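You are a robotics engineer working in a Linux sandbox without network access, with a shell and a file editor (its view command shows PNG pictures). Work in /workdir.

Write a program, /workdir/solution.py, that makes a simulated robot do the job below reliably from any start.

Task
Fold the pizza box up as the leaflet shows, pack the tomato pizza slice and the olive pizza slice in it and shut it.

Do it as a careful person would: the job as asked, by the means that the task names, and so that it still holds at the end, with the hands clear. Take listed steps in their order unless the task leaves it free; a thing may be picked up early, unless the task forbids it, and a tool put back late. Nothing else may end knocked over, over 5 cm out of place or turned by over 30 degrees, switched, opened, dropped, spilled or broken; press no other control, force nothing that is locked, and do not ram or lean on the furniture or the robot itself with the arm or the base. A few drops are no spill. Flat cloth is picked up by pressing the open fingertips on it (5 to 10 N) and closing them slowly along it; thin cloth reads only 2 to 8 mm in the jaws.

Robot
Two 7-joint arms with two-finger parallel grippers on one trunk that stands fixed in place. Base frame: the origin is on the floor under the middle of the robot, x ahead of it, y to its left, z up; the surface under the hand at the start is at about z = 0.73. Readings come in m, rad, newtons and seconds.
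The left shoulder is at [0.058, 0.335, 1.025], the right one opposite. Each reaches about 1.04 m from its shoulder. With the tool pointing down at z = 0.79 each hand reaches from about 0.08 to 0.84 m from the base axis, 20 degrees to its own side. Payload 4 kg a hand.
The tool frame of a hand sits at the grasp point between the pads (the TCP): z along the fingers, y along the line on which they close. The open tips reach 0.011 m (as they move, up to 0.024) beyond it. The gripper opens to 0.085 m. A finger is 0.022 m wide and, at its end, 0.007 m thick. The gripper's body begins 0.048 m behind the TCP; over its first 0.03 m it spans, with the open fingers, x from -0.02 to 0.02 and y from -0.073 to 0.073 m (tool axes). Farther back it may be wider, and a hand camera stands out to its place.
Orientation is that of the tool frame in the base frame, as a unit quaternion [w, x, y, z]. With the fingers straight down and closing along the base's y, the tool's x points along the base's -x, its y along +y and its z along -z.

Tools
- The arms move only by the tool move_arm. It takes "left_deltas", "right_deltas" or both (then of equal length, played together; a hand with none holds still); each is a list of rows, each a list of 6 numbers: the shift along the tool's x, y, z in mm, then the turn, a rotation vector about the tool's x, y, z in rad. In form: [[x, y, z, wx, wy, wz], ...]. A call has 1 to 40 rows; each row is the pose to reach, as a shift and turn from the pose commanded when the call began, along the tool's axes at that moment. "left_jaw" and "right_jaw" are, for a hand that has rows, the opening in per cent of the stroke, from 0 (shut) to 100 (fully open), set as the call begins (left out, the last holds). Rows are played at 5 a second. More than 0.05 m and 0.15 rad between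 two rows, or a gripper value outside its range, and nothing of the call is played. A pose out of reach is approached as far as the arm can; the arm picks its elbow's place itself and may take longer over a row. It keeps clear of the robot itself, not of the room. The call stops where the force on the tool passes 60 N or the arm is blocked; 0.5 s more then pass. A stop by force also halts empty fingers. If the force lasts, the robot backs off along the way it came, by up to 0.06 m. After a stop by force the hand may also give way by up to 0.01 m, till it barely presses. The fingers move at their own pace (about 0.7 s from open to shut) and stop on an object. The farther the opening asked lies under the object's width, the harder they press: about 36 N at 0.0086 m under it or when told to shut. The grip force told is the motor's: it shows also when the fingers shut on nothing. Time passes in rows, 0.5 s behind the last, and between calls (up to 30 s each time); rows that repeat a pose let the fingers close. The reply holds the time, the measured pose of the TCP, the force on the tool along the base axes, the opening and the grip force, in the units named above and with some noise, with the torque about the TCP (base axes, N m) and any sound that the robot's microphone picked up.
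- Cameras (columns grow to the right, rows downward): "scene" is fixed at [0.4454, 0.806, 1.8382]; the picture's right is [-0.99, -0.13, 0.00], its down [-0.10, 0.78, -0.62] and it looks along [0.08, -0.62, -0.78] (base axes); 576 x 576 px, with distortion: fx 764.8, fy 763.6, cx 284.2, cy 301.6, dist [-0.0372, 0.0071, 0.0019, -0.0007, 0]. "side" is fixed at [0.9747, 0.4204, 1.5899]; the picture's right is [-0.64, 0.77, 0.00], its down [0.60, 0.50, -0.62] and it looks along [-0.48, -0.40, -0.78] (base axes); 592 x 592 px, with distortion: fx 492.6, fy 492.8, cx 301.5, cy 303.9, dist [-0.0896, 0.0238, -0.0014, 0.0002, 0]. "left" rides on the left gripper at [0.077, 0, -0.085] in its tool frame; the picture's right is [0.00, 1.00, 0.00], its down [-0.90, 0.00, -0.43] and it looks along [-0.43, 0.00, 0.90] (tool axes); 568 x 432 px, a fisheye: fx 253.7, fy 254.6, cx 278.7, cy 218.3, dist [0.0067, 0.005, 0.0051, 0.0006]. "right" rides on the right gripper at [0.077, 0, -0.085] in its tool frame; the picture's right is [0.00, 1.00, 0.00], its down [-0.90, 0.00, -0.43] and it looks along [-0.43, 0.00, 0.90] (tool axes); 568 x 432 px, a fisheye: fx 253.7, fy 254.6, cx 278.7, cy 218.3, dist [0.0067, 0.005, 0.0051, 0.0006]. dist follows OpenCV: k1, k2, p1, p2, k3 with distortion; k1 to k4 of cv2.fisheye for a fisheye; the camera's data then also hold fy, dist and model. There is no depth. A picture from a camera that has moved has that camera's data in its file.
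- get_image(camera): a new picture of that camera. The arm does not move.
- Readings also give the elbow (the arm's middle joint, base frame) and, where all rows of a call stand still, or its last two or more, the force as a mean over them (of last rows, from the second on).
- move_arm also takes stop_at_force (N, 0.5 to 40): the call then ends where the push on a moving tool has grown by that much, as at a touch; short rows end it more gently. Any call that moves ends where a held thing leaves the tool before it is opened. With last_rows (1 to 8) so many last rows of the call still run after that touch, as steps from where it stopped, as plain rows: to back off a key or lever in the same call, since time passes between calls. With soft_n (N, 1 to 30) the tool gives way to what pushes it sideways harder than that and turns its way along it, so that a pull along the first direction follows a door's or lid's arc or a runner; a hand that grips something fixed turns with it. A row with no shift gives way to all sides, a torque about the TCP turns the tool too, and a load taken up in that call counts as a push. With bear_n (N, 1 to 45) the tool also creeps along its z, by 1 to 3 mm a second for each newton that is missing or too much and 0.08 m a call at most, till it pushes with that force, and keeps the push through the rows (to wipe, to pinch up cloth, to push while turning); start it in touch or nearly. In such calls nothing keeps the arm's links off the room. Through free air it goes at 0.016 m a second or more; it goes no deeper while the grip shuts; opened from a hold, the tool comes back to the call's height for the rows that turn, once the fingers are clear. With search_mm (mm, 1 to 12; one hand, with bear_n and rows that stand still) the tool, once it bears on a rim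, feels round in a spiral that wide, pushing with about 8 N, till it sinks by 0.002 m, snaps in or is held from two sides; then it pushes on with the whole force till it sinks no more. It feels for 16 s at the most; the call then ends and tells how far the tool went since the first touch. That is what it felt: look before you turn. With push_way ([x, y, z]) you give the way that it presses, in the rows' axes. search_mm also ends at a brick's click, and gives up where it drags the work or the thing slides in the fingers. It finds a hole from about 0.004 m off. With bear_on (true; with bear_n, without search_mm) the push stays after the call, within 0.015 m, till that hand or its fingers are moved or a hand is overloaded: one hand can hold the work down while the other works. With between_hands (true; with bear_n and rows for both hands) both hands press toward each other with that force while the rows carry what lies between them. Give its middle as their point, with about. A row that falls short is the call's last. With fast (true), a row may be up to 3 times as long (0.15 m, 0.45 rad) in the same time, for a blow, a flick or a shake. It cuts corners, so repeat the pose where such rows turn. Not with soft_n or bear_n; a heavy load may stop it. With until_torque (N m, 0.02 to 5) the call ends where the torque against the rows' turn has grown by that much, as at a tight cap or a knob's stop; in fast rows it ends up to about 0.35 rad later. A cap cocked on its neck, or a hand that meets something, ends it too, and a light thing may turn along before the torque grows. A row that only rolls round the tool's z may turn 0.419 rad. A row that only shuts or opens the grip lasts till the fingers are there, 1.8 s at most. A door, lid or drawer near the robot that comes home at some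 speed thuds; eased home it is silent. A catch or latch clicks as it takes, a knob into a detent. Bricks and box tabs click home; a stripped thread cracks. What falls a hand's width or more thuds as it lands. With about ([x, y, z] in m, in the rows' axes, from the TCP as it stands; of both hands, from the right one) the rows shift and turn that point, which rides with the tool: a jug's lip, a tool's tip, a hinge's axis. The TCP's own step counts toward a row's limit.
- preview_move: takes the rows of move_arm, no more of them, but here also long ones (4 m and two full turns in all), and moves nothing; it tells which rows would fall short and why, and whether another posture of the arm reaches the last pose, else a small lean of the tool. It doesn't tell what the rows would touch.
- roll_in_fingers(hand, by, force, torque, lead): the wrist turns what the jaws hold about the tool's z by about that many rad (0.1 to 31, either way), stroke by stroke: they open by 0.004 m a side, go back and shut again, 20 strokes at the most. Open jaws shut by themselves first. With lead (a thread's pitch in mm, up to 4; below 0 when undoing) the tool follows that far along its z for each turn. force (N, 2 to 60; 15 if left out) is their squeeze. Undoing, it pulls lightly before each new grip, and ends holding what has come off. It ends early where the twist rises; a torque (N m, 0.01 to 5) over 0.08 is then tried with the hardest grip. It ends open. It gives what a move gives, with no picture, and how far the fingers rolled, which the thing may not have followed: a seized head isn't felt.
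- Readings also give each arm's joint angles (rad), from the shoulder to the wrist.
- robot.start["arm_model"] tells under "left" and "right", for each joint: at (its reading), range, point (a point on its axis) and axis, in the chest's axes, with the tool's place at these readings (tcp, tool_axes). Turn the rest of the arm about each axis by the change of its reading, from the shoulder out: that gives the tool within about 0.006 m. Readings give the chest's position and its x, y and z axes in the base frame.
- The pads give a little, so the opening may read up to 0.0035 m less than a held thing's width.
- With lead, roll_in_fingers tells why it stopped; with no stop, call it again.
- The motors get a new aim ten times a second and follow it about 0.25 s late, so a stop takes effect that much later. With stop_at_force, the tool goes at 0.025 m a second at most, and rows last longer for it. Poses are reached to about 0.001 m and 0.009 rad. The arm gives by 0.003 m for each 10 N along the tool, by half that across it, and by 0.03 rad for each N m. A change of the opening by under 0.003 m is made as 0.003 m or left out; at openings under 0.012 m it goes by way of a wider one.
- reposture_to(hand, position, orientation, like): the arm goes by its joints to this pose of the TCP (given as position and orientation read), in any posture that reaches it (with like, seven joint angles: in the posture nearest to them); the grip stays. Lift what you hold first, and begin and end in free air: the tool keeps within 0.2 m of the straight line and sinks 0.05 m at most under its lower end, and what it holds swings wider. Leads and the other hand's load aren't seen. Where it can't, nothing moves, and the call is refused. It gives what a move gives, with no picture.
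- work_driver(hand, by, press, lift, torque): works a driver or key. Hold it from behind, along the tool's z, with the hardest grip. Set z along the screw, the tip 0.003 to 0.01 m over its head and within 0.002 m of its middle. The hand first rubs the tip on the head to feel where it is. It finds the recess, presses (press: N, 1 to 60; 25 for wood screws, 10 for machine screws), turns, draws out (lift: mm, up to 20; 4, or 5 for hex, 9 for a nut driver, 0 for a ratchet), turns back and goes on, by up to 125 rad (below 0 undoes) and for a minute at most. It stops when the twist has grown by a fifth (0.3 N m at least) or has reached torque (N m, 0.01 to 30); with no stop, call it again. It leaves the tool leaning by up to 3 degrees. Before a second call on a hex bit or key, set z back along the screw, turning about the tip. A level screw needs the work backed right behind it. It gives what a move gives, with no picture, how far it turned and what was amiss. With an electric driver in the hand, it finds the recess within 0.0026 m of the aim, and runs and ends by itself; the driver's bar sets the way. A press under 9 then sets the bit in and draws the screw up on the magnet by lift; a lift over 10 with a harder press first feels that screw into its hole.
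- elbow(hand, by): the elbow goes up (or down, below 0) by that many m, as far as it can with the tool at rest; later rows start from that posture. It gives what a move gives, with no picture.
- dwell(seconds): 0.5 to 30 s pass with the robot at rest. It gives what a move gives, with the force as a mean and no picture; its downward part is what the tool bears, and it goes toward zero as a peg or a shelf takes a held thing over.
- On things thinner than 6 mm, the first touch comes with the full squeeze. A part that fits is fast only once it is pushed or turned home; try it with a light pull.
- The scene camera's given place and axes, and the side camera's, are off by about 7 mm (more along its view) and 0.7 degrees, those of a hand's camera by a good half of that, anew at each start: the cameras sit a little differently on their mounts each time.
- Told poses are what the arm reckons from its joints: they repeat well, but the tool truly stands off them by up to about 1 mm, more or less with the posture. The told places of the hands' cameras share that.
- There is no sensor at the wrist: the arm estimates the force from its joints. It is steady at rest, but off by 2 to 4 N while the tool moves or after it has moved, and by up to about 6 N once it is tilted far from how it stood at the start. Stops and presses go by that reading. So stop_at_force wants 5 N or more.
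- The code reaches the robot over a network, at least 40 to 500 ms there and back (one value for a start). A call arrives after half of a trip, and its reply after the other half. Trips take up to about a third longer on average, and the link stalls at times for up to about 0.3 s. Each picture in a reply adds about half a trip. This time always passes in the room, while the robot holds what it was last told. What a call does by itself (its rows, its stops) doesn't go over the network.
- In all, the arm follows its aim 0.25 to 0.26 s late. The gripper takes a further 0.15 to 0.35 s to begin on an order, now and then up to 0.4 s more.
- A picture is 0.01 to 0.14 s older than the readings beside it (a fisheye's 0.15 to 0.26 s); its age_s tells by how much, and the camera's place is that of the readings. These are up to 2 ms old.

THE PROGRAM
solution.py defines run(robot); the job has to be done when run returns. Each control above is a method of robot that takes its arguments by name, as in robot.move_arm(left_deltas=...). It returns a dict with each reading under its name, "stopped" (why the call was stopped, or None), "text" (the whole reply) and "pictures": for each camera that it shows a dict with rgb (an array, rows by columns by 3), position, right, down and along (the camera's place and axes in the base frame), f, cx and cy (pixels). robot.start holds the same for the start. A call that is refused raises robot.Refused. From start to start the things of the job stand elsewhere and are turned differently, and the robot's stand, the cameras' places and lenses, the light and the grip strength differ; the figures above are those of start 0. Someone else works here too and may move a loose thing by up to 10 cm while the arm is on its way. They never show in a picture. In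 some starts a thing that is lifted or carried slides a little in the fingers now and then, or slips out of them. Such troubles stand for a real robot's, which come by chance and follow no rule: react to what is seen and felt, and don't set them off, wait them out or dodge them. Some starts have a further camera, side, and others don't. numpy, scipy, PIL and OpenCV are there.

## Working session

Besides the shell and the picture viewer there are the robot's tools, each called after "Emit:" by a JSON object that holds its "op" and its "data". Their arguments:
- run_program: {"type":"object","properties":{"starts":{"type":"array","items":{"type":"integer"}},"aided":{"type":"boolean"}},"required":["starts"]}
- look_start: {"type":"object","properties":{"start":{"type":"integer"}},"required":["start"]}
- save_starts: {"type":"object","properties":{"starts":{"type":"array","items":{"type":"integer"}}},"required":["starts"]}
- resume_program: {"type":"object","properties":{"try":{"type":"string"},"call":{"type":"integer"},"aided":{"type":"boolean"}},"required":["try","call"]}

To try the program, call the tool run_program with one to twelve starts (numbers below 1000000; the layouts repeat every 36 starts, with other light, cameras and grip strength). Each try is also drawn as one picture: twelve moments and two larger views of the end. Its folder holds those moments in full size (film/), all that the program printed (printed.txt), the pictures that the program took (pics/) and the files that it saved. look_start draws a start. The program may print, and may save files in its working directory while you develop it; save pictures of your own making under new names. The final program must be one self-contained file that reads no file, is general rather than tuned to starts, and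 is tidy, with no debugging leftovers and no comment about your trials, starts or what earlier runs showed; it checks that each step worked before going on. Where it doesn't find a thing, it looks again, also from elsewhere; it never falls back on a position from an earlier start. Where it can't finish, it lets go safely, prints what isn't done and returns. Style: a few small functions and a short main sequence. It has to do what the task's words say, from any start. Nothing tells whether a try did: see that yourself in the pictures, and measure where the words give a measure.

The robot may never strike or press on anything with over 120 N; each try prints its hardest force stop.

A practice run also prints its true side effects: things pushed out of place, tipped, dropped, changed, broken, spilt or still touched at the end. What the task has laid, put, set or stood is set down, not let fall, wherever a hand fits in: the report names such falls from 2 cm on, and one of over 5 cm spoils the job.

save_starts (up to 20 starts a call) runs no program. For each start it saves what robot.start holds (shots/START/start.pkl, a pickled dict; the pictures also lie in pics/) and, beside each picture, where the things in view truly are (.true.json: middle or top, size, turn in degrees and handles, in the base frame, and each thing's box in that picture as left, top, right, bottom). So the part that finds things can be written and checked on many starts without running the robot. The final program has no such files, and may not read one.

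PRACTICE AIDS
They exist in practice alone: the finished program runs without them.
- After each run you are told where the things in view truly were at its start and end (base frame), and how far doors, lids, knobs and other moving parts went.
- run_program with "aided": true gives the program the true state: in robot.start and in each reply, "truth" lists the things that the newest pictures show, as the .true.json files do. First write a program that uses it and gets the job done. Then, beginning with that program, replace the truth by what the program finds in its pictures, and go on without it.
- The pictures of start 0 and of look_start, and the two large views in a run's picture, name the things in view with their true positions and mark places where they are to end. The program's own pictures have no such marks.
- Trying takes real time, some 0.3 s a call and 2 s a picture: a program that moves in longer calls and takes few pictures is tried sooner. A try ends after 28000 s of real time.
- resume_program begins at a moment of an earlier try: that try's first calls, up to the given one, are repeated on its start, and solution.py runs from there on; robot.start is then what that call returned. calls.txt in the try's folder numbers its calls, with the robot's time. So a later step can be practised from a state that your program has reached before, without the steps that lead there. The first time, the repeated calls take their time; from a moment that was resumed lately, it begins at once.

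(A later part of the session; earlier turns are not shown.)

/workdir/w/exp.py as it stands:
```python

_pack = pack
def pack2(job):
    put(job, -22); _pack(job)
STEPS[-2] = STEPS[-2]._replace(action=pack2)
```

```bash
cd /workdir; ls; ls w; wc -l p/*.py; cat w/dbg.py; cat w/sum.sh; cat w/lg.sh; cat w/mk.py
```

```text
log.txt
p
pics
runs
shots
solution.py
start0
w
a.png
b.png
chk.py
core.py
cstat.py
dbg.py
dry.py
e1.py
e2.py
e3.py
e4.py
e5.py
e6.py
e7.py
e8.py
ed.py
ends077.png
ev.py
exp.py
exp_grip.py
exp_nudge.py
exp_way.py
jp.py
kin.py
lay.py
leaf.py
lg.sh
lib.py
m_scene_0.png
m_scene_1.png
m_scene_2.png
m_side_0.png
m_side_1.png
m_side_2.png
mk.py
mont.py
off.py
ov.py
p379.png
p_049
p_054
p_071
p_076
p_078
q.py
rp.py
sl.py
st.py
sum.sh
summ.py
t1.py
tv.py
tv2.py
tv3.py
tv4.py
tv5.py
tv6.py
tv7.py
x.py
  123 p/a_geo.py
  194 p/b_vis.py
   60 p/c_vis.py
  158 p/d_arm.py
  114 p/e_job.py
  508 p/f_steps.py
 1157 total


# ================================================================ practice harness (not part of the final program)
import builtins, pickle, traceback, time as _time
np.set_printoptions(precision=1, suppress=True, linewidth=220)
def print(*a):
    with open('log.txt', 'a') as f: builtins.print(*a, file=f)
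SHORT = {'near side': 'right side', 'far side': 'left side', 'near wing': 'right lid wing', 'far wing': 'left lid wing', 'flap': 'lid flap',
         **{f'{a} {e} ear': f'{b} {e} ear' for a, b in (('near', 'right'), ('far', 'left')) for e in ('front', 'back')}}
abbr = lambda n: ''.join(w[0] if i < len(n.split()) - 1 else w[:4] for i, w in enumerate(n.split()))
class Spy:
    def __init__(s, robot):
        s.r, s.start, s.Refused, s.n, s.T, s.t, s.seen, s.fresh = robot, robot.start, robot.Refused, BASE, {}, 0, {}, set()
        s.note(robot.start)
    def note(s, r):
        t = r.get('truth')
        if t:
            for x in (t['things'] if isinstance(t, dict) else t): s.T[x['name']] = x; s.fresh.add(x['name'])
        s.t = r.get('t', s.t)
    def angle(s, n): return s.T.get('pizza box ' + SHORT.get(n, n), {}).get('now')
    def changes(s):
        o = []
        for n in PANELS:
            a = s.angle(n)
            if a is not None and abs(a - s.seen.get(n, 0)) > 2.5: s.seen[n] = a; o.append('%s=%.0f' % (abbr(n), a))
        for n, t in s.T.items():
            if n in ('pizza box', 'tomato pizza slice', 'olive pizza slice', 'serving board', 'pizza box leaflet'):
                k = np.r_[np.array(t['centre']) * 1000, t['yaw'] % 360, t['tilt']]
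                if n not in s.seen or abs(k - s.seen[n]).max() > 2.5: s.seen[n] = k; o.append('%s%s' % (n.split()[0 if 'slice' in n else -1], k.round().astype(int).tolist()))
        return ' '.join(o)
    def __getattr__(s, name):
        def call(**kw):
            r = getattr(s.r, name)(**kw); s.n += 1; s.note(r)
            with open('joints.txt', 'a') as f: builtins.print(s.n, *r.get('left_joint angles', []), *r.get('right_joint angles', []), *r.get('left_elbow', []), *r.get('right_elbow', []), *r.get('left_position', []), *r.get('right_position', []), file=f)
            if name != 'get_image':
                extra = [l[:170] for l in r['text'].split('\n') if l and not l.startswith(('stopped: no', 'stopped: None', 't:', 'left_', 'right_', 'chest', 'stops so far', 'left joints', 'right joints'))]
                who = [f.name for f in traceback.extract_stack()[:-1] if f.name not in ('call', 'play', 'move', 'run', 'attempt', '<module>', '_run', '_run_code', '_run_module_as_main', 'run_steps')][-2:]
                hs = [h for h in HANDS if h + '_deltas' in kw] or [kw.get('hand', 'left')]
                print('%s%d t%.0f %s' % ('!' if extra else ' ', s.n, s.t, '.'.join(who)), *['%s F%s w%.0f/%.1f j7=%.1f' % (h[0], np.round(r[h + '_contact_force']).astype(int).tolist(), r[h + '_gripper_width'] * 1000, r[h + '_grasp_force'], r[h + '_joint angles'][6]) for h in hs], s.changes(), extra or '')
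            return r
        return call
    def place(s):
        P = []; Q = []
        for n, q in ((' left side', (-91, 0)), (' right side', (91, 0)), (' front wall', (0, -94.6)), (' back wall', (0, 94.7)), (' lid flap', None), ('', (0, 0))):
            t = s.T.get('pizza box' + n)
            if t and q and 'pizza box' + n in s.fresh: P.append(t['pivot' if n else 'centre'][:2]); Q.append(q)
        if len(P) < 3: return None
        P = np.array(P) @ [1000, 1000j]; Q = np.array(Q) @ [1, 1j]
        r = ((P - P.mean()) * np.conj(Q - Q.mean())).sum(); r /= abs(r); c = P.mean() - r * Q.mean()
        return np.array([c.real, c.imag, np.degrees(np.angle(r)) % 360])
_see, _fit, _attempt, _survey, _find = Job.see, fit_box, attempt, survey, find_slices
LAST = {}; ONCE = True
def fit_box(*a, **k):
    r = _fit(*a, **k); LAST['q'] = '%d/%d' % ((r[3] < 2).sum(), len(r[3])); return r
def state(job): return dict(clicks=job.arms.clicks, goal=job.goal, place=job.place, angles=job.angles, mounts=job.mounts, whites=job.whites, edge=job.edge, slices=[tuple(p) for p in job.slices])
def report(job, tag, hinges=()):
    spy = job.robot; tr = spy.place()
    err = None if tr is None else np.r_[job.place[:2] - tr[:2], wrap(job.place[2] - tr[2])]
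    off = ['%s %.0f/%.0f' % (abbr(n), a, spy.angle(n)) for n, a in job.angles.items() if spy.angle(n) is not None and (n in hinges or abs(a - spy.angle(n)) > 14 and not n.endswith(' ear'))]
    print('%s%d %s' % ('*' if err is not None and abs(err).max() > 2.5 else '-', spy.n, tag), job.place, 'err', err, LAST.get('q'), *off, spy.changes())
def see(job, hands, hinges=(), **k):
    spy = job.robot; spy.fresh.clear(); before = pickle.loads(pickle.dumps(state(job))); n = spy.n
    try: return _see(job, hands, hinges, **k)
    finally:
        report(job, 'see ' + ''.join(h[0] for h in hands), hinges)
        LOG.append(dict(n=n, hands=list(hands), hinges=list(hinges), before=before, truth=spy.place(), angles={a: spy.angle(a) for a in PANELS})); pickle.dump(LOG, open('sees.pkl', 'wb'))
Job.see = see; LOG = []
_locate = Job.locate
def locate(job, views, hinges=()):
    if len(views) == 1: job.robot.fresh.clear()
    r = _locate(job, views, hinges); LAST['q'] = r[2]; d = r[0] - job.place
    if len(views) == 1: print('%s%d confirm' % ('*' if r[2] < 45 or np.any(abs(d) > (6, 6, 2)) else '-', job.robot.n), d, r[2])
    return r
Job.locate = locate
def find_slices(*a):
    r = _find(*a); print('-  slices', [(p.place.round().tolist(), round(float(p.redness), 2)) for p in r]); return r
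def attempt(job, step):
    print('#STEP', step.name, 'call', job.robot.n, 't%.0f' % job.robot.t); pickle.dump(state(job), open('state_%d.pkl' % job.robot.n, 'wb'))
    _attempt(job, step)
    if step.name.startswith('shut'): job.arms.wait(20); job.look(step.wanted)
def survey(job):
    if STATE:
        job.__dict__.update(STATE); job.arms.clicks = STATE.get('clicks', 2 * (job.angles['front wall'] >= 80)); job.slices = [Slice(*p) for p in job.slices]; return
    _survey(job); report(job, 'survey'); print('-  edge', job.edge, 'board', job.board, job.mounts)
_run = run
def run(robot):
    global BASE, STATE
    if STATES:
        _, BASE, name, n, STATE = min(STATES, key=lambda s: abs(s[0] - robot.start["t"]))
        STEPS[:] = STEPS[[s.name for s in STEPS].index(name):][:n]
    spy = Spy(robot)
    try: _run(spy)
    except Exception: print('!CRASH', traceback.format_exc())
    print('#END call', spy.n, 't%.0f' % spy.t, {abbr(n): round(spy.angle(n)) for n in PANELS if spy.angle(n) is not None})
#!/bin/bash
# sum.sh RUN: troubles, repeated steps and the end state of each start
for d in /workdir/runs/$1_start*; do echo "== $(basename $d)"; sed -E "s/\['stops so far[^']*'\]//; s/'stops so far[^']*', //; s/ j7=[-0-9.]+//g; s/ w0\/[0-9.]+//g; s/\(the readings.*//; s/; the commanded pose.*//; s/'//g" $d/log.txt | grep -E '^[^ #-]|^#END' | grep -vE 'pack.pick.*as much as|heard: click, click\]|^\*.* see lr .*err \[ ?-?[0-5]\.[0-9]? +-?[0-3]\.|^\*.*confirm \[ ?-?[0-8]\.[0-9]? +-?[0-8]\.' | cut -c1-${2:-190}; done
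#!/bin/bash
# lg.sh RUN [pattern]: the log without the quiet lines and without grip / joint readings
f=$(ls -d /workdir/runs/$1*/log.txt | head -1)
sed -E "s/\['stops so far[^']*'\]//; s/'stops so far[^']*', //; s/ j7=[-0-9.]+//g; s/ w0\/[0-9.]+//g; s/\(the readings.*//; s/; the commanded pose.*//" $f | grep -E "${2:-.}" | cut -c1-${3:-200}
"""mk.py [final] | [exp] [run:call[:steps] ...]: build solution.py"""
import sys,glob,pickle,re,numpy as np
src=''.join(open(f).read() for f in sorted(glob.glob('/workdir/p/*.py')))
a=sys.argv[1:]
if a!=['final']:
    states=[]; exp='exp' in a
    for rc in a:
        if rc=='exp': continue
        run,call,n=(rc+':99').split(':')[:3]; d=glob.glob(f'/workdir/runs/{run}*')[0]; log=open(d+'/log.txt').read()
        m=re.search(r'#STEP (.*) call %s t(\d+)'%call,log)
        if m: states.append((float(m[2]),int(call),m[1],int(n),pickle.load(open(f'{d}/state_{call}.pkl','rb'))))
        else:
            name=[x[0] for x in re.findall(r'#STEP (.*) call (\d+)',log) if int(x[1])<int(call)][-1]
            t=[float(x[1]) for x in re.findall(r'^[ !](\d+) t(\d+)',log,re.M) if int(x[0])<=int(call)][-1]
            states.append((t,int(call),name,int(n),[r for r in pickle.load(open(d+'/sees.pkl','rb')) if r['n']>=int(call)][0]['before']))
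    np.set_printoptions(precision=5,linewidth=10**6)
    src+='\nfrom numpy import array\nSTATES=%r\nBASE,STATE=0,None\n'%(states,)+open('/workdir/w/dbg.py').read()
    if exp: src+=open('/workdir/w/exp.py').read()
open('/workdir/solution.py','w').write(src); compile(src,'s','exec')
```

```bash
cd /workdir; cat p/f_steps.py
```

```text
# ---------------------------------------------------------------- moving the box

def in_place(job, slack=1):
    off = job.place - job.goal
    return np.all(abs(np.r_[off[:2], wrap(off[2])]) / slack < (9, 14, 4))


def drag(job, goal):
    """Slide the flat blank under two fingers so that its middle nears `goal`; the fingers slip, so go farther."""
    middle = apply(job.box, 85 * Y)
    way = 1.2 * np.r_[goal[:2] - middle[:2], wrap(goal[2] - job.place[2])]
    way /= max(1, np.linalg.norm(way[:2]) / 170, abs(way[2]) / 45)
    spread = min(205, 100 / max(abs(sin(job.place[2])), 0.1))

    def fingers(share, z):
        moved = shift(middle + share * np.r_[way[:2], 0]) @ turn(share * way[2] * Z)
        return {hand: finger(apply(moved, (0, side * spread, z)), 0, 12 * side) for hand, side in zip(HANDS, (1, -1))}
    job.arms.travel(fingers(0, 60), gap=0)
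    job.arms.move(fingers(0, 10), 120)
    job.arms.move(fingers(0, -5), 40, pushing=True)
    stroke = [fingers(share, -5) for share in np.linspace(0.2, 1, 5)]
    job.arms.move({hand: [poses[hand] for poses in stroke] for hand in HANDS}, 50, pushing=True)


def board_on_blank(job):
    """The pose of the board, x along the gap between its slices, if it lies on the blank."""
    if len(job.slices) == 2:
        first, second = (piece.place for piece in job.slices)
        across = second - first
        board = on_table(*(first + second)[:2] / 2, wrap(np.degrees(np.arctan2(-across[0], across[1])), 215, 180))
        places = grid(board[:2, 3], 150, 3)
        under = paint([apply(board, np.sign(SLICE) * 88)[:, :2]], places)
        card = paint([corners[:, :2] for corners in folded(job.box, {})], places)
        if 75 < np.linalg.norm(across[:2]) < 100 and (under * card).any():
            return board


def pull_from_under(job, board):
    """Hold the board down between its slices, at the end farther from the blank, and draw the blank away."""
    middle = apply(job.box, 85 * Y)
    end = 50 * np.sign((board[:3, 3] - middle) @ board[:3, 0])

    def fingers(on_board, on_card, away=0):
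        return {"left": board @ finger((end, 0, on_board), 0), "right": finger(middle + (0, -away, on_card), 0, -12)}
    job.arms.travel(fingers(80, 60), gap=0)
    job.arms.move(fingers(30, 12), 100)
    job.arms.move(fingers(10, -7), 30, pushing=True)
    job.arms.move(fingers(10, -7, 120), 40, pushing=True)


def lay_out(job):
    """Bring the blank square in front of the robot, clear of the table's edge and of the board."""
    job.goal = np.array([max(job.edge + 175, 355), min(job.board - 260, -50), 180])
    for _ in range(14):
        if in_place(job):
            return
        if (board := board_on_blank(job)) is not None:
            pull_from_under(job, board)
        elif abs(wrap(job.place[2] - 180)) < 50:
            drag(job, job.goal - (0, 85, 0))
        else:
            room = np.array([job.edge + 205, job.goal[1] - 200, 180])
            there = np.linalg.norm(apply(job.box, 85 * Y)[:2] - room[:2]) < 60
            drag(job, room if there else np.r_[room[:2], job.place[2]])
        job.look()
    raise Trouble("the blank does not slide into place")


def beside_board(job, margin):
    """The tray's place next to the board, `margin` from the table's edge."""
    return np.array([max(job.edge, 195) + margin, min(job.board - 135, -10), 180])


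def carry(job, goal):
    """Slide the tray by its front wall."""
    arms, job.goal = job.arms, goal
    for _ in range(3):
        if in_place(job):
            return
        arms.travel({"left": job.at((0, -92.3, 100), gap=40)}, gap=40)
        job.confirm("right")
        arms.move({"left": job.at((0, -92.3, 20), gap=40)}, 100)
        arms.move({"left": job.at((0, -92.3, 20), gap=6)}, gap=0, rest=6, pushing=True)
        if 4 < arms.gap("left") < 9:
            job.place = goal
            arms.move({"left": job.at((0, -92.3, 20), gap=6)}, 80, 17, pushing=True)
        arms.grip("left", 30)
        job.look()
    raise Trouble("the tray does not slide into place")


def bring_back(job):
    """Slide the box back to its place if it has been moved far."""
    if job.goal is None or in_place(job, 3):
        return
    if job.angles["front wall"] < 20:
        lay_out(job)
    elif job.angles["front wall"] >= 80 and job.angles["back wall"] < 25:
        carry(job, job.goal)


# ---------------------------------------------------------------- folding

class Flap:
    """An upright finger that works on a flap; its inner tip goes to places (outward, up) from the hinge."""

    def __init__(self, job, hand, hinge, outward, length, camera):
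        self.job, self.hand, self.hinge, self.outward = job, hand, np.array([*hinge, 0.0]), outward
        self.length, self.camera, self.push = length, camera, 9
        self.lean = job.stretch(hinge) if hand == "left" and outward[0] else 0

    def pose(self, out, up):
        tip = self.hinge + (out + 11) * self.outward + (up - 7 * sin(self.lean)) * Z
        return self.job.at(tip, self.camera, self.lean)

    def go(self, places, speed=50):
        """Returns by how much the card holds the finger back at the last place."""
        arms, path = self.job.arms, [self.pose(*place) for place in places]
        arms.move({self.hand: path}, speed, pushing=True)
        return (arms.felt(self.hand) - path[-1])[:3, 3] @ self.job.box[:3, :3] @ self.outward

    def seat(self, up):
        """Set the finger on the table and aim it `push` mm into the flap's edge, wherever that is felt."""
        self.go([(self.length + 7, up), (self.length + 7, 6)], 100)
        places = [(self.length + 7, -3)]
        for _ in range(3):
            off = self.go(places + [(self.length - self.push, -3)], 40) - self.push
            if not 1.3 < abs(off) < 6.5:
                return
            self.hinge, places = self.hinge + off * self.outward, []

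    def rise(self, *angles):
        return self.go([(self.length * cos(a) - self.push, 0.95 * self.length * sin(a) - 0.5) for a in angles])

    def loosen(self):
        """Take the flat flap's edge up by friction, and seat the finger at it anew."""
        for self.push in (9, 9, 10.5, 12):
            self.seat(25)
            if self.rise(1, 2, 3.5, 5, 7.5, 10, 13, 16, 19, 22) > 3:
                return self.seat(20)
        raise Trouble("the edge does not come up")

    def fold(self, angle, top):
        """Take the flap from its present angle over to `top`, since it springs back by some 60 degrees."""
        if angle < 20:
            self.loosen()
            if self.rise(2, 4, 7, 11, 15, 19, 23) < 3:
                raise Trouble("the edge has slipped")
        else:
            self.go([(self.length + 7, 60), (self.length + 7, 4)], 100)
            self.rise(11, 17, 23)
        self.rise(28, 34, 40)
        radius = 0.8 * self.length
        arc = [(radius * cos(a) + sin(a), 0.75 + radius * sin(a) - cos(a)) for a in np.linspace(110, top, 4)]
        self.go([(1, 0.61 * self.length), *arc])
        self.job.arms.wait(10)
        self.go([*arc[-2::-1], (20, radius), (24, 75)], 60)


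def fold_side(job, side):
    worker, holder, s = ("left", "right", 1) if side == "near" else ("right", "left", -1)
    flap = Flap(job, worker, (91 * s, -40), s * X, 51.5, 90 + 90 * s)
    job.hold(holder, (-25 * s, -40 + 30 * s), 45 * s, worker, flap.pose(58, 110), flap.camera)
    flap.fold(job.angles[f"{side} side"], 154)
    job.angles.update({f"{side} back ear": -12, f"{side} front ear": -12})


def fold_ear(job, side, end):
    """Sweep an ear round to the inside. The finger must not lean over it, or its lower corner digs into the creases."""
    s, t = 1 if side == "near" else -1, 1 if end == "back" else -1
    path = np.array([(128, 134), (75, 134), (48, 120), (42, 90), (48, 66), (63.5, 56.5), (40, 58), (14, 58)]) * (s, t)
    lean = min(job.stretch(spot) for spot in path)
    if t < 0:
        worker, holding = "left", ("right", (0, 50), 30)
    elif s > 0 and not lean:
        worker, holding = "left", ("right", (-30, 195), 30)
    else:
        worker, holding, lean = "right", ("left", (0, -55), -35), 40 * (s > 0)
    poses = [job.at((*spot, 16), lean=lean) for spot in path]
    job.hold(*holding, worker, shift(85 * Z) @ poses[0])
    job.arms.move({worker: poses[0]}, 80)
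    job.arms.move({worker: poses[1:6]}, 50, pushing=True)
    job.arms.wait(8)
    job.arms.move({worker: poses[6:]}, 50, pushing=True)


def straighten_sides(job):
    """Sweeping the ears has pushed the sides outward; push them upright again."""
    for s in (1, -1):
        places = ((125, 100), (125, 30), (101, 30), (125, 30), (125, 100))
        poses = [job.at((s * x, -50, z), lean=job.stretch((s * 125, -50))) for x, z in places]
        job.arms.move({"left": poses[:2]})
        job.arms.move({"left": poses[2:3] * 3}, 40, pushing=True)
        job.arms.move({"left": poses[3:]})


def raise_front(job):
    """Bend the front's three panels up by their edge, take them anew from lower down, stand the wall against
    the ears and crease its top."""
    inner, flat = Flap(job, "left", (0, -149), -Y, 53.5, 90), not job.angles["inner wall"]
    job.hold("right", (0, 50), 30, "left", job.at((125, -50, 110)))
    straighten_sides(job)
    job.arms.travel({"left": inner.pose(60, 120)})
    if flat:
        inner.loosen()
    front = Flap(job, "left", inner.hinge[:2] + (0, 54.4), -Y, 107.9, 90)
    job.angles.update({"front wall": 10, "wall top": 15, "inner wall": 8})
    if flat:
        front.rise(1, 2, 3.5, 5.5, 7.5, 10, 13, 16, 20, 24, 28, 33, 38, 44)
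        job.arms.wait(3)
    front.go([(116, 85), (116, 2)], 100)
    front.go([(98, 2), (92, 17), (84, 34), (70, 52), (57, 62), (42, 71), (25, 78), (3, 81), (-15, 78)])
    front.go([(25, 80), (105, 85), (105, 22)], 100)
    front.go([(40, 25), (20, 33), (3, 40), (3, 62), (-10, 63), (-22, 61), (-36, 55), (-36, 42)])
    job.arms.wait(8)
    front.go([(-39, 52), (-38, 63), (-22, 76), (3, 81), (75, 80), (80, 120)], 70)
    job.angles.update({"front wall": 50, "wall top": 58})


def press_tabs(job):
    """Roll the inner wall over the ears between open jaws, hold its foot at the slots and press the tabs home."""
    arms = job.arms

    def jaws(out, up, lean=0, gap=32):
        """The outer finger's tip lies `out` before the front wall's hinge."""
        return job.at((-55, FRONT_HINGE - out + gap / 2 * cos(lean), up + gap / 2 * sin(lean)), lean=-lean, gap=gap)
    job.hold("right", (0, 50), 30, "left", jaws(110, 110, 50), camera=0)
    arc = [jaws(80 * cos(a) + 28, 80 * sin(a) - 33, 50) for a in (45, 55, 65, 75, 85, 97, 107)]
    arms.move({"left": [jaws(105, 26, 50), arc[0]]}, 100, gap=32)
    arms.move({"left": arc}, 40, pushing=True)
    for p in ((3, 43, 35), (3, 43, 20), (2.5, 42, 0), (2.5, 30), (2, 18), (2, 6)):
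        arms.move({"left": jaws(*p)}, 30, 15, pushing=True)
    arms.move({"left": jaws(2, 6, 0, 18)}, 10, gap=18, rest=2, pushing=True)
    arms.move({"left": jaws(0.75, 8, 0, 6)}, 10, gap=0, rest=6, pushing=True)
    arms.lift(["right"], 85)
    arms.move({"right": [job.at((60, -92, z), 0, 18) for z in (85, 58)]}, 100)
    arms.bear("right", 45)
    arms.grip("left", 8, 8)
    arms.wait(2)
    arms.lift(["right"], 75)
    arms.move({"right": job.at((60, 0, 120), 0, 18)})
    arms.grip("left", 85)
    arms.move({"left": jaws(22, 25, 0, 85)}, 100)


def lock_front(job):
    """The front is locked when it stands and its tabs have clicked since it was last seen open."""
    if job.angles["front wall"] < 80 or not job.arms.clicks:
        job.arms.clicks = 0
        press_tabs(job)
    if not job.arms.clicks:
        raise Trouble("the tabs have not clicked")
    job.angles.update({"wall top": 90, "inner wall": 90})


def fold_flap(job, top):
    flap = Flap(job, "right", (0, FLAP_HINGE), Y, 44.5, 270)
    job.hold("left", (0, 195), -45, "right", flap.pose(52, 110))
    flap.fold(job.angles["flap"], top)


def lid_arc(angle):
    """Where the flap's hinge is when back wall and lid swing up together."""
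    return BACK_HINGE * Y + (FLAP_HINGE - BACK_HINGE) * (cos(angle) * Y + sin(angle) * Z)


def pinch(job, hand, pose):
    job.arms.move({hand: pose}, gap=0, rest=6, pushing=True)
    if not 0.8 < job.arms.gap(hand) < 4:
        raise Trouble("the flap is not in the jaws")


def raise_back(job):
    """Stand the back wall and lid up by the flap, then lay them back to fold the wings against the table."""
    arms = job.arms
    carry(job, beside_board(job, 165))
    if job.angles["flap"] < 60:
        fold_flap(job, 140)
        job.look(["flap"])
    job.hold("left", (0, -5), -25, "right", job.at(lid_arc(0) + 100 * Z, gap=56))
    swing = [job.at(lid_arc(a) + 10 * Z, gap=1.5) for a in (0, 5, 10, 20, 30, 40, 50, 60, 70, 80, 88)]
    arms.grip("right", 56)
    arms.move({"right": swing[0]}, 100)
    pinch(job, "right", swing[0])
    arms.move({"right": swing + swing[-1:] * 8}, 100, pushing=True)
    held = arms.gap("right") > 0.8
    if held:
        arms.move({"right": swing[::-1]}, 100, pushing=True)
    arms.grip("right", 85)
    job.angles.update({"back wall": 2, "lid": -1, "flap": 40})
    if not held:
        raise Trouble("the lid has slipped")


def fold_wing(job, side):
    carry(job, beside_board(job, 165 if side == "near" else 115))
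    worker, holder, spot, lean, s = ("left", "right", (-25, 280), 40, 1) if side == "near" else \
        ("right", "left", (0, 210), -45, -1)
    flap = Flap(job, worker, (87.3 * s, 225 if side == "near" else 245), s * X, 43.7, 180)
    job.hold(holder, spot, lean, worker, flap.pose(51, 110))
    flap.fold(job.angles[f"{side} wing"], 160)


# ---------------------------------------------------------------- packing and shutting

SLOTS = (51, -22)


def corners_in_box(job, piece):
    return apply(np.linalg.inv(job.box) @ on_table(*piece.place), SLICE)[:, :2]


def in_tray(job, piece):
    return np.all(abs(corners_in_box(job, piece)) < (87, 92))


def slices_seen(job, spot, half, height=190, yaw=0):
    """The slices within `half` of a spot of the table, seen from above by the left hand."""
    job.arms.lift(["left"], 100)
    job.arms.travel({"left": overhead("left", apply(on_table(*spot, yaw), -55 * X)[:2], height, yaw)}, gap=0)
    return find_slices(job.view("left"), spot, half)


def next_slice(job, count):
    """The reddest of the `count` slices outside the tray, looked for on the board and around it."""
    x, y = job.place[:2]
    best = []
    for spot in (np.mean([piece.place[:2] for piece in job.slices], axis=0), (x + 20, y + 130),
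                 (x + 190, job.board + 170), (x + 20, job.board + 220), (x + 150, y)):
        best = max(best, [piece for piece in slices_seen(job, spot, 170) if not in_tray(job, piece)], key=len)
        if len(best) >= count:
            break
    if not best:
        raise Trouble("no slice is seen outside the tray")
    return max(best, key=lambda piece: piece.redness)


def along(piece):
    """The slice's direction, of its two, that the left wrist turns to."""
    return wrap(piece.place[2], 215, 180)


def apart(piece, other):
    return np.linalg.norm((piece.place - other.place)[:2])


def seen_closely(job, piece):
    """The slice as seen from close by; the hand follows it if it has been moved."""
    for _ in range(3):
        aimed, seen = piece, slices_seen(job, piece.place[:2], 130, 110, along(piece))
        if not seen:
            raise Trouble("the slice is not seen")
        piece = min(seen, key=lambda other: apart(other, aimed) + 300 * abs(other.redness - aimed.redness))
        if apart(piece, aimed) < 15:
            break
    return piece


def pick(job, piece):
    """Feel for what the slice lies on and take it gently by its sides."""
    arms = job.arms

    def over(z, gap):
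        return on_table(*piece.place[:2], along(piece)) @ finger((0, 0, z), 0, gap=gap)
    arms.travel({"left": over(100, 70)}, gap=70)
    arms.move({"left": over(36, 70)}, 100)
    arms.move({"left": over(-3, 70)}, 20, stop_at_force=7)
    floor = (arms.felt("left") - over(0, 70))[2, 3]
    if floor > 19:
        raise Trouble("a finger has met the slice")
    arms.move({"left": over(floor + 3, 50)}, 40)
    arms.grip_slice("left")
    arms.lift(["left"], 70, 70)


def put(job, y):
    """Set the slice down in the tray. Jaws that feel empty stay higher, in case it has slipped and lies there."""
    arms = job.arms
    for _ in range(3):
        arms.travel({"left": job.at((0, y, 68), gap=50)}, speed=120)
        if not job.finds_moved("right"):
            break
    lowest = 5 if arms.holds_slice("left") else 21
    arms.move({"left": job.at((0, y, lowest), gap=50)}, 25, pushing=True, stop_at_force=8)
    arms.grip("left", 58)
    arms.lift(["left"], 80, 100)


def pack(job):
    """Put the slices in the tray until both are seen lying there; one that blocks both slots is laid anew."""
    for _ in range(7):
        packed = [piece for piece in slices_seen(job, job.place[:2], 75) if in_tray(job, piece)]
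        job.arms.unwind("left")
        if len(packed) == 2:
            return
        taken = np.ravel([corners_in_box(job, piece)[:, 1] for piece in packed])
        free = [slot for slot in SLOTS if np.all(taken < slot - 34) or np.all(taken > slot + 34)]
        pick(job, seen_closely(job, next_slice(job, 2 - len(packed)) if free else packed[0]))
        put(job, (free or SLOTS)[0])
    raise Trouble("a slice is not in the tray")


def astride(job, y, z, lean):
    """The right hand's open jaws behind the box: the lower tip lies at (y, z), the upper one bears on the lid."""
    return job.at((0, y - 40 * cos(lean), z + 40 * sin(lean)), lean=lean, gap=80)


def lift_lid(job):
    """Swing the lid half way up by its flap with the left hand."""
    arms, nearer = job.arms, 45 * (job.stretch((0, FLAP_HINGE)) < -35)

    def on_flap(angle, slope=None):
        """The jaws on the flap, which stands at `slope` or else in line with them."""
        tilt = max(100 + 0.6 * angle, 90 - job.stretch((nearer, FLAP_HINGE)))
        tip = lid_arc(angle) + nearer * X + 21 * (cos(slope or tilt) * Y + sin(slope or tilt) * Z)
        return job.at(tip, lean=90 - tilt, gap=1.5)
    taking = on_flap(0, job.angles["flap"])
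    arms.travel({"right": job.at((0, 410, 220), lean=12)})
    arms.travel({"left": taking @ shift(-85 * Z)}, gap=52)
    job.confirm("right")
    arms.move({"left": taking}, 60, pushing=True)
    pinch(job, "left", taking)
    arms.move({"left": [on_flap(a) for a in (5, 10, 20, 30, 40, 48, 55)]}, 100, pushing=True)
    if arms.gap("left") < 0.8:
        raise Trouble("the lid has slipped")


def back_lid(job):
    """Bring the right hand in behind the raised lid, which the left one lifts first if it lies flat."""
    arms, lying = job.arms, job.angles["back wall"] < 25
    if lying:
        lift_lid(job)
    arms.travel({"right": astride(job, 345, 90, 30)}, gap=80)
    arms.move({"right": [astride(job, *step) for step in ((290, 45, 48), (235, 24, 62), (209, 22, 62))]},
              120, pushing=True)
    if lying:
        arms.grip("left", 50, 3)
        arms.move({"left": arms.aim["left"] @ shift(-62 * Z)})


def shut(job):
    """Fold the lid over against a finger at the front, tuck the flap in and press the lid home."""
    arms, job.clearance = job.arms, 320
    back_lid(job)
    arms.travel({"left": job.at((0, -150, 190), lean=-55)}, gap=0)
    arms.move({"left": [job.at((0, y, 38), lean=-60) for y in (-185, -99)]}, 100, pushing=True)
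    folding = ((150, 34, 62), (110, 40, 62), (95.6, 42, 58), (95.6, 42, 42), (95.6, 42, 27))
    arms.move({"right": [astride(job, *step) for step in folding]}, 50, 20, pushing=True)
    tucking = [job.at((0, y, z), lean=-70) for y, z in ((-130, 45), (-130, 112), (-105, 92), (-93, 82), (-79, 76),
                                                       (-86.5, 63), (-125, 72))]
    arms.move({"left": tucking[:2]}, 100, pushing=True)
    arms.move({"left": tucking[2:5]}, 35, pushing=True)
    arms.move({"left": tucking[5], "right": astride(job, 95.6, 42, 17)}, 10, 7, pushing=True)
    arms.move({"left": tucking[6]}, 60, pushing=True)
    arms.move({"right": astride(job, 95.6, 42, 7.5)}, 20, 7, pushing=True)
    arms.wait(5)
    arms.move({"right": [astride(job, 99, 45, 8), astride(job, 100, 100, 8)]}, 40)
    job.angles.update({"back wall": 90, "lid": 90, "flap": 88})


# ---------------------------------------------------------------- the job

Step = namedtuple("Step", "name action wanted")
STEPS = [
    Step("laying out the blank", lay_out, {}),
    *(Step(f"the {side} side", partial(fold_side, side=side), {f"{side} side": 72}) for side in ("near", "far")),
    *(Step(f"the {side} {end} ear", partial(fold_ear, side=side, end=end), {f"{side} {end} ear": 62})
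      for side, end in (("near", "front"), ("far", "front"), ("near", "back"), ("far", "back"))),
    Step("the front wall", raise_front, {"front wall": 28}),
    Step("the inner wall", lock_front, {"front wall": 80}),
    Step("the back wall", raise_back, {"flap": 0}),
    Step("the front's lock", lock_front, {"front wall": 80}),  # raising the back wall may spring it open
    *(Step(f"the {side} wing", partial(fold_wing, side=side), {f"{side} wing": 82}) for side in ("near", "far")),
    Step("the flap", partial(fold_flap, top=118), {"flap": 55}),
    Step("packing the slices", pack, {}),
    Step("shutting the lid", shut, {"lid": 84, "back wall": 75}),
]


def attempt(job, step):
    """Do a step and look whether its hinges stand as wanted; four tries."""
    for _ in range(4):
        try:
            bring_back(job)
            step.action(job)
            worked = True
        except Trouble as trouble:
            print(f"{step.name}: {trouble}")
            job.arms.let_go()
            worked = False
        job.look(step.wanted)
        if worked and all(job.angles[name] >= least for name, least in step.wanted.items()):
            return
    raise Trouble(f"{step.name} did not work")


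def run(robot):
    job, left_to_do = Job(robot), list(STEPS)
    try:
        survey(job)
        for step in STEPS:
            attempt(job, step)
            left_to_do.remove(step)
    except Trouble as trouble:
        print(f"Stopped: {trouble}. Not done: {', '.join(step.name for step in left_to_do)}.")
        with suppress(Trouble):
            job.arms.let_go()
            job.arms.lift(HANDS, 250)
```

```bash
cd /workdir; cat p/a_geo.py p/d_arm.py p/e_job.py
```

```text
"""Fold a pizza box, pack two slices in it and shut it.

The hands' cameras find the blank by fitting its outline, folded as far as it has got, to their
pictures. One hand holds the card down while the other folds a panel. After each step the hinges'
angles are measured the same way, and the step is done again if it has not worked.

Lengths are in mm, angles in degrees, poses are 4 x 4 matrices. The box frame has its origin on
the table under the middle of the base, Y toward the lid and Z up. The box is folded with its
lid to the robot's right, so that X points at the robot.
"""
import re
from collections import namedtuple
from contextlib import suppress
from functools import partial
from itertools import product

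import cv2
import numpy as np
from scipy.optimize import least_squares
from scipy.spatial.transform import Rotation

TABLE = 730.0
IN_FRONT, BENCH_END = np.array([450.0, -150, 180]), 450  # where the search for things is centred, and ends in y
HANDS = ("left", "right")
X, Y, Z = np.eye(3)


class Trouble(Exception):
    """A step cannot go on as planned."""


# ---------------------------------------------------------------- geometry

def sin(degrees):
    return np.sin(np.radians(degrees))


def cos(degrees):
    return np.cos(np.radians(degrees))


def wrap(degrees, lowest=-180, period=360):
    return (degrees - lowest) % period + lowest


def shift(offset):
    pose = np.eye(4)
    pose[:3, 3] = offset
    return pose


def turn(degrees):
    """The pose turned by a rotation vector."""
    pose = np.eye(4)
    pose[:3, :3] = cv2.Rodrigues(np.radians(degrees, dtype=float))[0]
    return pose


def turn_of(pose):
    return np.degrees(Rotation.from_matrix(pose[:3, :3]).as_rotvec())


def apply(pose, points):
    return np.asarray(points) @ pose[:3, :3].T + pose[:3, 3]


def on_table(x, y, yaw):
    return shift((x, y, TABLE)) @ turn(yaw * Z)


def finger(tip, camera=180, lean=0, gap=0):
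    """The tool's pose with its finger ends at `tip`, its camera toward the azimuth `camera`,
    the hand leaning toward +Y by `lean` and the jaws open by `gap`."""
    overhang = np.sqrt(57.15 ** 2 - (gap / 2 - 5.4) ** 2) - 32.4
    return shift(tip) @ turn(-lean * X) @ turn(camera * Z) @ turn(180 * X) @ shift(-overhang * Z)


# ---------------------------------------------------------------- the blank

Panel = namedtuple("Panel", "parent hinge outward outline")
FRONT_HINGE, BACK_HINGE, LID_HINGE, FLAP_HINGE = -94.6, 94.7, 146.7, 328.2  # along Y


def strip(parent, y0, half0, y1, half1):
    """A panel that lies across the blank's middle line, hinged at y0."""
    outline = [(-half0, y0), (half0, y0), (half1, y1), (-half1, y1)]
    return Panel(parent, y0 * Y, np.sign(y1 - y0) * Y, np.array(outline, float))


def blank():
    panels = {"base": strip(None, FRONT_HINGE, 91, BACK_HINGE, 91),
              "front wall": strip("base", FRONT_HINGE, 90, -146.8, 90),
              "wall top": strip("front wall", -146.8, 89, -151.4, 89),
              "inner wall": strip("wall top", -151.4, 88, -201.5, 85),
              "back wall": strip("base", BACK_HINGE, 90, LID_HINGE, 90),
              "lid": strip("back wall", LID_HINGE, 87.3, FLAP_HINGE, 87.3),
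              "flap": strip("lid", FLAP_HINGE, 82, 372.4, 71)}
    side = np.array([(91, -92.2), (142, -92.2), (142, 92.2), (91, 92.2)])
    ear = np.array([(92, 92.2), (140.7, 92.2), (140.7, 129), (131, 149.6), (92, 149.6)])
    wing = np.array([(87.3, 151), (103, 159), (115, 171), (124, 186), (131, 203), (131, 305.5), (87.3, 324)])
    for name, s in (("near", 1), ("far", -1)):
        panels[f"{name} side"] = Panel("base", 91 * s * X, s * X, side * (s, 1))
        panels[f"{name} wing"] = Panel("lid", 87.3 * s * X, s * X, wing * (s, 1))
        for end, t in (("back", 1), ("front", -1)):
            panels[f"{name} {end} ear"] = Panel(f"{name} side", 92.2 * t * Y, t * Y, ear * (s, t) - (0, 1))
    return panels


PANELS = blank()


def folded(frame, angles):
    """The corners of every panel in the base frame, with the hinges at these angles."""
    poses, corners = {None: frame @ shift(0.75 * Z)}, []
    for name, panel in PANELS.items():
        poses[name] = poses[panel.parent]
        if angles.get(name):
            fold = turn(angles[name] * np.cross(panel.outward, Z))
            poses[name] = poses[name] @ shift(panel.hinge) @ fold @ shift(-panel.hinge)
        corners.append(panel.outline @ poses[name][:3, :2].T + poses[name][:3, 3])
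    return corners


# ---------------------------------------------------------------- moving

LOWEST_AZIMUTH = {"left": 150, "right": -150}  # each wrist turns once round from here
SHOULDERS = {"left": np.array([58, 335, 1025]), "right": np.array([58, -335, 1025])}
REACH, HAND = 705, 330  # from the shoulder to the wrist, and on to the tips
ELBOW_UP = [0.3, 0.3, 0.0, 1.55, 0.0, 1.35, -0.3]


def lean_and_azimuth(hand, pose):
    """How a hand leans from the vertical, as a rotation vector, and where its camera points."""
    axis = np.cross(-Z, pose[:3, 2])
    lean = axis / (np.linalg.norm(axis) + 1e-12) * np.degrees(np.arctan2(np.linalg.norm(axis), -pose[2, 2]))
    x, y = (turn(-lean) @ pose)[:2, 0]
    return np.r_[lean, wrap(np.degrees(np.arctan2(y, x)), LOWEST_AZIMUTH[hand])]


def overhead(hand, spot, height, camera=0):
    """An upright hand at this height over a spot of the table, or as near to it as the arm reaches."""
    shoulder = SHOULDERS[hand]
    way, reach = spot - shoulder[:2], np.sqrt(REACH ** 2 - (TABLE + height + HAND - shoulder[2]) ** 2)
    return finger((*shoulder[:2] + way * min(1, reach / np.linalg.norm(way)), TABLE + height), camera)


def raised(hand, pose, height):
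    """The pose with the fingers about this high over the table, and drawn in if the arm is stretched."""
    arm, up = apply(pose, (24 - HAND) * Z) - SHOULDERS[hand], max(TABLE + height + 24 - pose[2, 3], 0)
    level = np.sqrt(max(np.linalg.norm(arm) - 3, REACH) ** 2 - (arm[2] + up) ** 2)
    return shift((*min(level / np.linalg.norm(arm[:2]) - 1, 0) * arm[:2], up)) @ pose


class Arms:
    """Leads the hands along paths of poses in the base frame."""

    def __init__(self, robot):
        self.robot, self.reading, self.clicks = robot, robot.start, 0
        self.aim = {hand: self.felt(hand) for hand in HANDS}

    def call(self, control, **arguments):
        try:
            self.reading = getattr(self.robot, control)(**arguments)
        except self.robot.Refused as refusal:
            raise Trouble(refusal) from refusal
        self.clicks += sum(line.count("click") for line in self.reading["text"].split("\n") if "heard" in line)

    def felt(self, hand):
        pose = shift(1000 * np.array(self.reading[f"{hand}_position"]))
        pose[:3, :3] = Rotation.from_quat(np.roll(self.reading[f"{hand}_orientation"], -1)).as_matrix()
        return pose

    def gap(self, hand):
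        return 1000 * self.reading[f"{hand}_gripper_width"]

    def rows(self, paths, speed, spin):
        rows, last = [], self.aim
        for poses in zip(*(np.reshape(path, (-1, 4, 4)) for path in paths.values())):
            steps = {hand: np.linalg.inv(last[hand]) @ pose for hand, pose in zip(paths, poses)}
            seconds = max(max(np.linalg.norm(step[:3, 3]) / speed, np.linalg.norm(turn_of(step)) / spin)
                          for step in steps.values())
            count = max(1, int(np.ceil(5 * seconds)))
            rows += [{hand: last[hand] @ shift(step[:3, 3] * k / count) @ turn(turn_of(step) * k / count)
                      for hand, step in steps.items()} for k in range(1, count + 1)]
            last = rows[-1]
        return rows

    def play(self, rows, gap, options):
        for hand in rows[0]:
            steps = [np.linalg.inv(self.aim[hand]) @ row[hand] for row in rows]
            options[f"{hand}_deltas"] = [[*step[:3, 3], *np.radians(turn_of(step))] for step in steps]
            if gap is not None:
                options[f"{hand}_jaw"] = gap / 0.85
        self.call("move_arm", **options)
        return self.reading["stopped"]

    def move(self, paths, speed=200, spin=38, gap=None, rest=0, pushing=False, **options):
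        """Follow a pose or a list of poses with each hand named in `paths`, or up to a touch that is asked for.

        A hand that is `pushing` may lag behind its aim. One that is free and ends off its aim
        shows that the robot's own aim has shifted, as it does in bearing down."""
        rows = self.rows(paths, speed, spin)
        rows += rows[-1:] * rest
        while rows:
            batch, rows = rows[:40], rows[40:]
            stopped, gap = self.play(batch, gap, dict(options)), None
            for hand, pose in batch[-1].items():
                miss = self.felt(hand)[:3, 3] - pose[:3, 3]
                short = f"{hand} hand out of reach" in self.reading["text"] and np.linalg.norm(miss) > 4
                self.aim[hand] = self.felt(hand) if stopped or short else \
                    shift(miss * (abs(miss) > 2) * (not pushing)) @ pose
                stopped = stopped or short and f"the {hand} hand cannot reach"
            if stopped and "left the tool" in stopped:
                row = re.search(r"row (\d+)", stopped)
                rest_of_path = batch[int(row[1]) - 1 if row else -1:] + rows
                rows = self.rows({hand: [row[hand] for row in rest_of_path] for hand in paths}, 200, 40)
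            elif stopped and "stop_at_force" in options and "cannot reach" not in stopped:
                return
            elif stopped:
                raise Trouble(stopped)

    def travel(self, goals, **options):
        """Go through free air, turning each wrist the way that its joint allows."""
        for last_try in (False, True):
            paths = {}
            for hand, goal in goals.items():
                ends = [np.r_[pose[:3, 3], lean_and_azimuth(hand, pose)] for pose in (self.aim[hand], goal)]
                paths[hand] = [shift(v[:3]) @ turn(v[3:6]) @ turn(v[6] * Z) @ turn(180 * X)
                               for v in np.linspace(*ends, 4)[1:]]
            try:
                return self.move(paths, **options)
            except Trouble as trouble:
                if last_try or "cannot reach" not in str(trouble):
                    raise
            for hand in goals:
                if abs(self.reading[f"{hand}_joint angles"][0]) > 2.9:
                    self.unwind(hand)

    def lift(self, hands, height=120, speed=200):
        self.move({hand: raised(hand, self.aim[hand], height) for hand in hands}, speed)

    def grip(self, hand, gap, rest=4):
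        self.move({hand: self.aim[hand]}, gap=gap, rest=rest, pushing=True)

    def grip_slice(self, hand):
        """The jaws move by whole mm and squeeze hard if they end short, so ask for just under a whole number."""
        self.grip(hand, 58)
        self.grip(hand, self.gap(hand) - 8.85, 6)

    def holds_slice(self, hand):
        return 40 < self.gap(hand) < 57 and self.reading[f"{hand}_grasp_force"] > 0.3

    def let_go(self):
        """Open the jaws that hold something; a slice is set down first."""
        for hand in HANDS:
            if self.holds_slice(hand):
                down = shift((TABLE + 26 - self.aim[hand][2, 3]) * Z) @ self.aim[hand]
                self.move({hand: down}, 25, pushing=True, stop_at_force=8)
            if self.gap(hand) > 0.8:
                self.grip(hand, min(self.gap(hand) + 20, 85))

    def wait(self, seconds):
        self.call("dwell", seconds=seconds)

    def bear(self, hand, newtons=30):
        """Press straight down, and keep pressing until the hand is moved."""
        self.move({hand: self.aim[hand]}, rest=4, pushing=True,
                  bear_n=newtons, bear_on=True, push_way=list(-self.aim[hand][2, :3]))

    def reposture(self, hand, pose, like):
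        quaternion = np.roll(Rotation.from_matrix(pose[:3, :3]).as_quat(), 1)
        self.call("reposture_to", hand=hand, position=list(pose[:3, 3] / 1000),
                  orientation=list(quaternion), like=list(like))
        self.aim[hand] = self.felt(hand)

    def unwind(self, hand):
        """Moving to and fro winds the shoulder's joints toward their ends; bring the elbow back over the arm."""
        self.lift([hand], 180, 100)
        self.reposture(hand, self.aim[hand], [*ELBOW_UP[:6], self.reading[f"{hand}_joint angles"][6]])


# ---------------------------------------------------------------- what is known of the table

class Job:
    """The arms, the cameras and what has been seen of the box."""

    def __init__(self, robot):
        self.robot, self.arms = robot, Arms(robot)
        self.mounts, self.whites = dict.fromkeys(HANDS, np.zeros(6)), {}
        self.place, self.goal, self.angles = IN_FRONT, None, dict.fromkeys(PANELS, 0)
        self.edge, self.slices, self.clearance = None, [], 200

    @property
    def box(self):
        return on_table(*self.place)

    @property
    def board(self):
        """The y at which the board under the slices begins."""
        return min(apply(on_table(*piece.place), SLICE)[:, 1].min() for piece in self.slices) - 22

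    def at(self, tip, camera=180, lean=0, gap=0):
        """A finger's pose, given in the box frame."""
        return self.box @ finger(tip, camera, lean, gap)

    def view(self, hand):
        picture = self.robot.get_image(camera=hand)["pictures"][hand]
        if hand not in self.whites:
            self.whites[hand] = table_tint(picture)
        return View(hand, picture, self.mounts[hand], self.whites[hand])

    def locate(self, views, hinges=()):
        """The box's place, its angles and how many points of its rim are seen; a new place has to fit much better."""
        best = (self.place, self.angles, -20)
        found = search_box(views, self.place, self.angles, self.place[2] + np.arange(-40, 41, 4))
        for place, reaches in ((self.place, (9, 7, 6)), (found, (24, 16, 10, 6))):
            angles = search_angles(views, place, self.angles, hinges)
            place, angles, _, misses = fit_box(views, place, angles, reaches)
            if (misses < 2).sum() > 1.1 * best[2] + 12:
                best = (place, angles, (misses < 2).sum())
        return best

    def see(self, hands, hinges=()):
        """Find the box and the angles of these hinges from where the hands are."""
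        place, angles, seen = self.locate([self.view(hand) for hand in hands], hinges)
        if seen < 50 * len(hands):
            raise Trouble("the box is not seen")
        self.place = place
        self.angles.update({name: angles[name] for name in hinges})

    def look(self, hinges=()):
        """Clear the box with both hands and see it from above; if that fails, from higher up and farther apart."""
        for height, asides in ((self.clearance, (100, -200)), (340, (160, -240))):
            with suppress(Trouble):
                self.arms.lift(HANDS, height - 90)
                self.arms.travel({hand: overhead(hand, self.place[:2] + (-30, aside), height)
                                  for hand, aside in zip(HANDS, asides)}, gap=0)
                return self.see(HANDS, hinges)
        raise Trouble("the box is not seen")

    def hold(self, holder, spot, lean, worker, hover, camera=180):
        """Press the card down at `spot` with one hand and bring the other to the pose `hover`, from where it looks."""
        above, on = (self.at((*spot, z), camera, lean) for z in (80, 5 + 7 * abs(sin(lean))))
        self.arms.travel({holder: above, worker: hover}, gap=0)
        self.confirm(worker)
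        self.arms.move({holder: on}, 120)
        self.arms.bear(holder)

    def finds_moved(self, hand):
        """Whether this hand sees the box away from its known place, which is then renewed."""
        place, _, seen = self.locate([self.view(hand)])
        moved = seen > 35 and np.any(abs(place - self.place) > (14, 14, 4))
        self.place = place if moved else self.place
        return moved

    def confirm(self, hand):
        if self.finds_moved(hand):
            raise Trouble("the box has moved")

    def stretch(self, spot):
        """The lean toward its own side that the left hand needs to reach this spot of the box."""
        x, y, _ = apply(self.box, (*spot, 0)) - SHOULDERS["left"]
        return -np.degrees(np.arcsin(np.clip((-y - np.sqrt(max(REACH ** 2 - x ** 2, 0))) / HAND, 0, 0.6)))


def survey_from(job, ahead, aside):
    """See the flat blank with the cameras turned both ways, which also tells how they sit on the hands."""
    views = []
    for camera in (180, 0):
        x, likes = (470, [job.robot.start[f"{hand}_joint angles"] for hand in HANDS]) if camera else \
            (job.place[0] - 20, [ELBOW_UP] * 2)
        for hand, y, like in zip(HANDS, (130, -250), likes):
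            job.arms.reposture(hand, finger((x + ahead, y + aside, TABLE + 320), camera), like)
        views += [job.view(hand) for hand in HANDS]
        job.place = search_box(views[-2:], job.place, {}, range(0, 360, 4))
    place, _, mounts, misses = fit_box(views, job.place, {}, mounts=True)
    if len(misses) < 300 or np.mean(misses < 1.5) < 0.85:
        raise Trouble("the views of the blank do not agree")
    job.place, job.mounts, job.edge = place, mounts, table_edge(views, place[1])
    job.slices = max((find_slices(view, (480, 100), 360) for view in views[::2]), key=len)
    if len(job.slices) < 2:
        raise Trouble("the slices are not both seen")


def survey(job):
    """Find the blank, the table's edge and the slices; if need be, from other places."""
    job.arms.move({hand: shift(40 * Z) @ job.arms.aim[hand] for hand in HANDS}, gap=0)
    for offset in ((0, 0), (40, 80), (-40, -50), (0, 140)):
        try:
            return survey_from(job, *offset)
        except Trouble as trouble:
            print(f"looking round: {trouble}")
    raise Trouble("the things on the table are not found")
```

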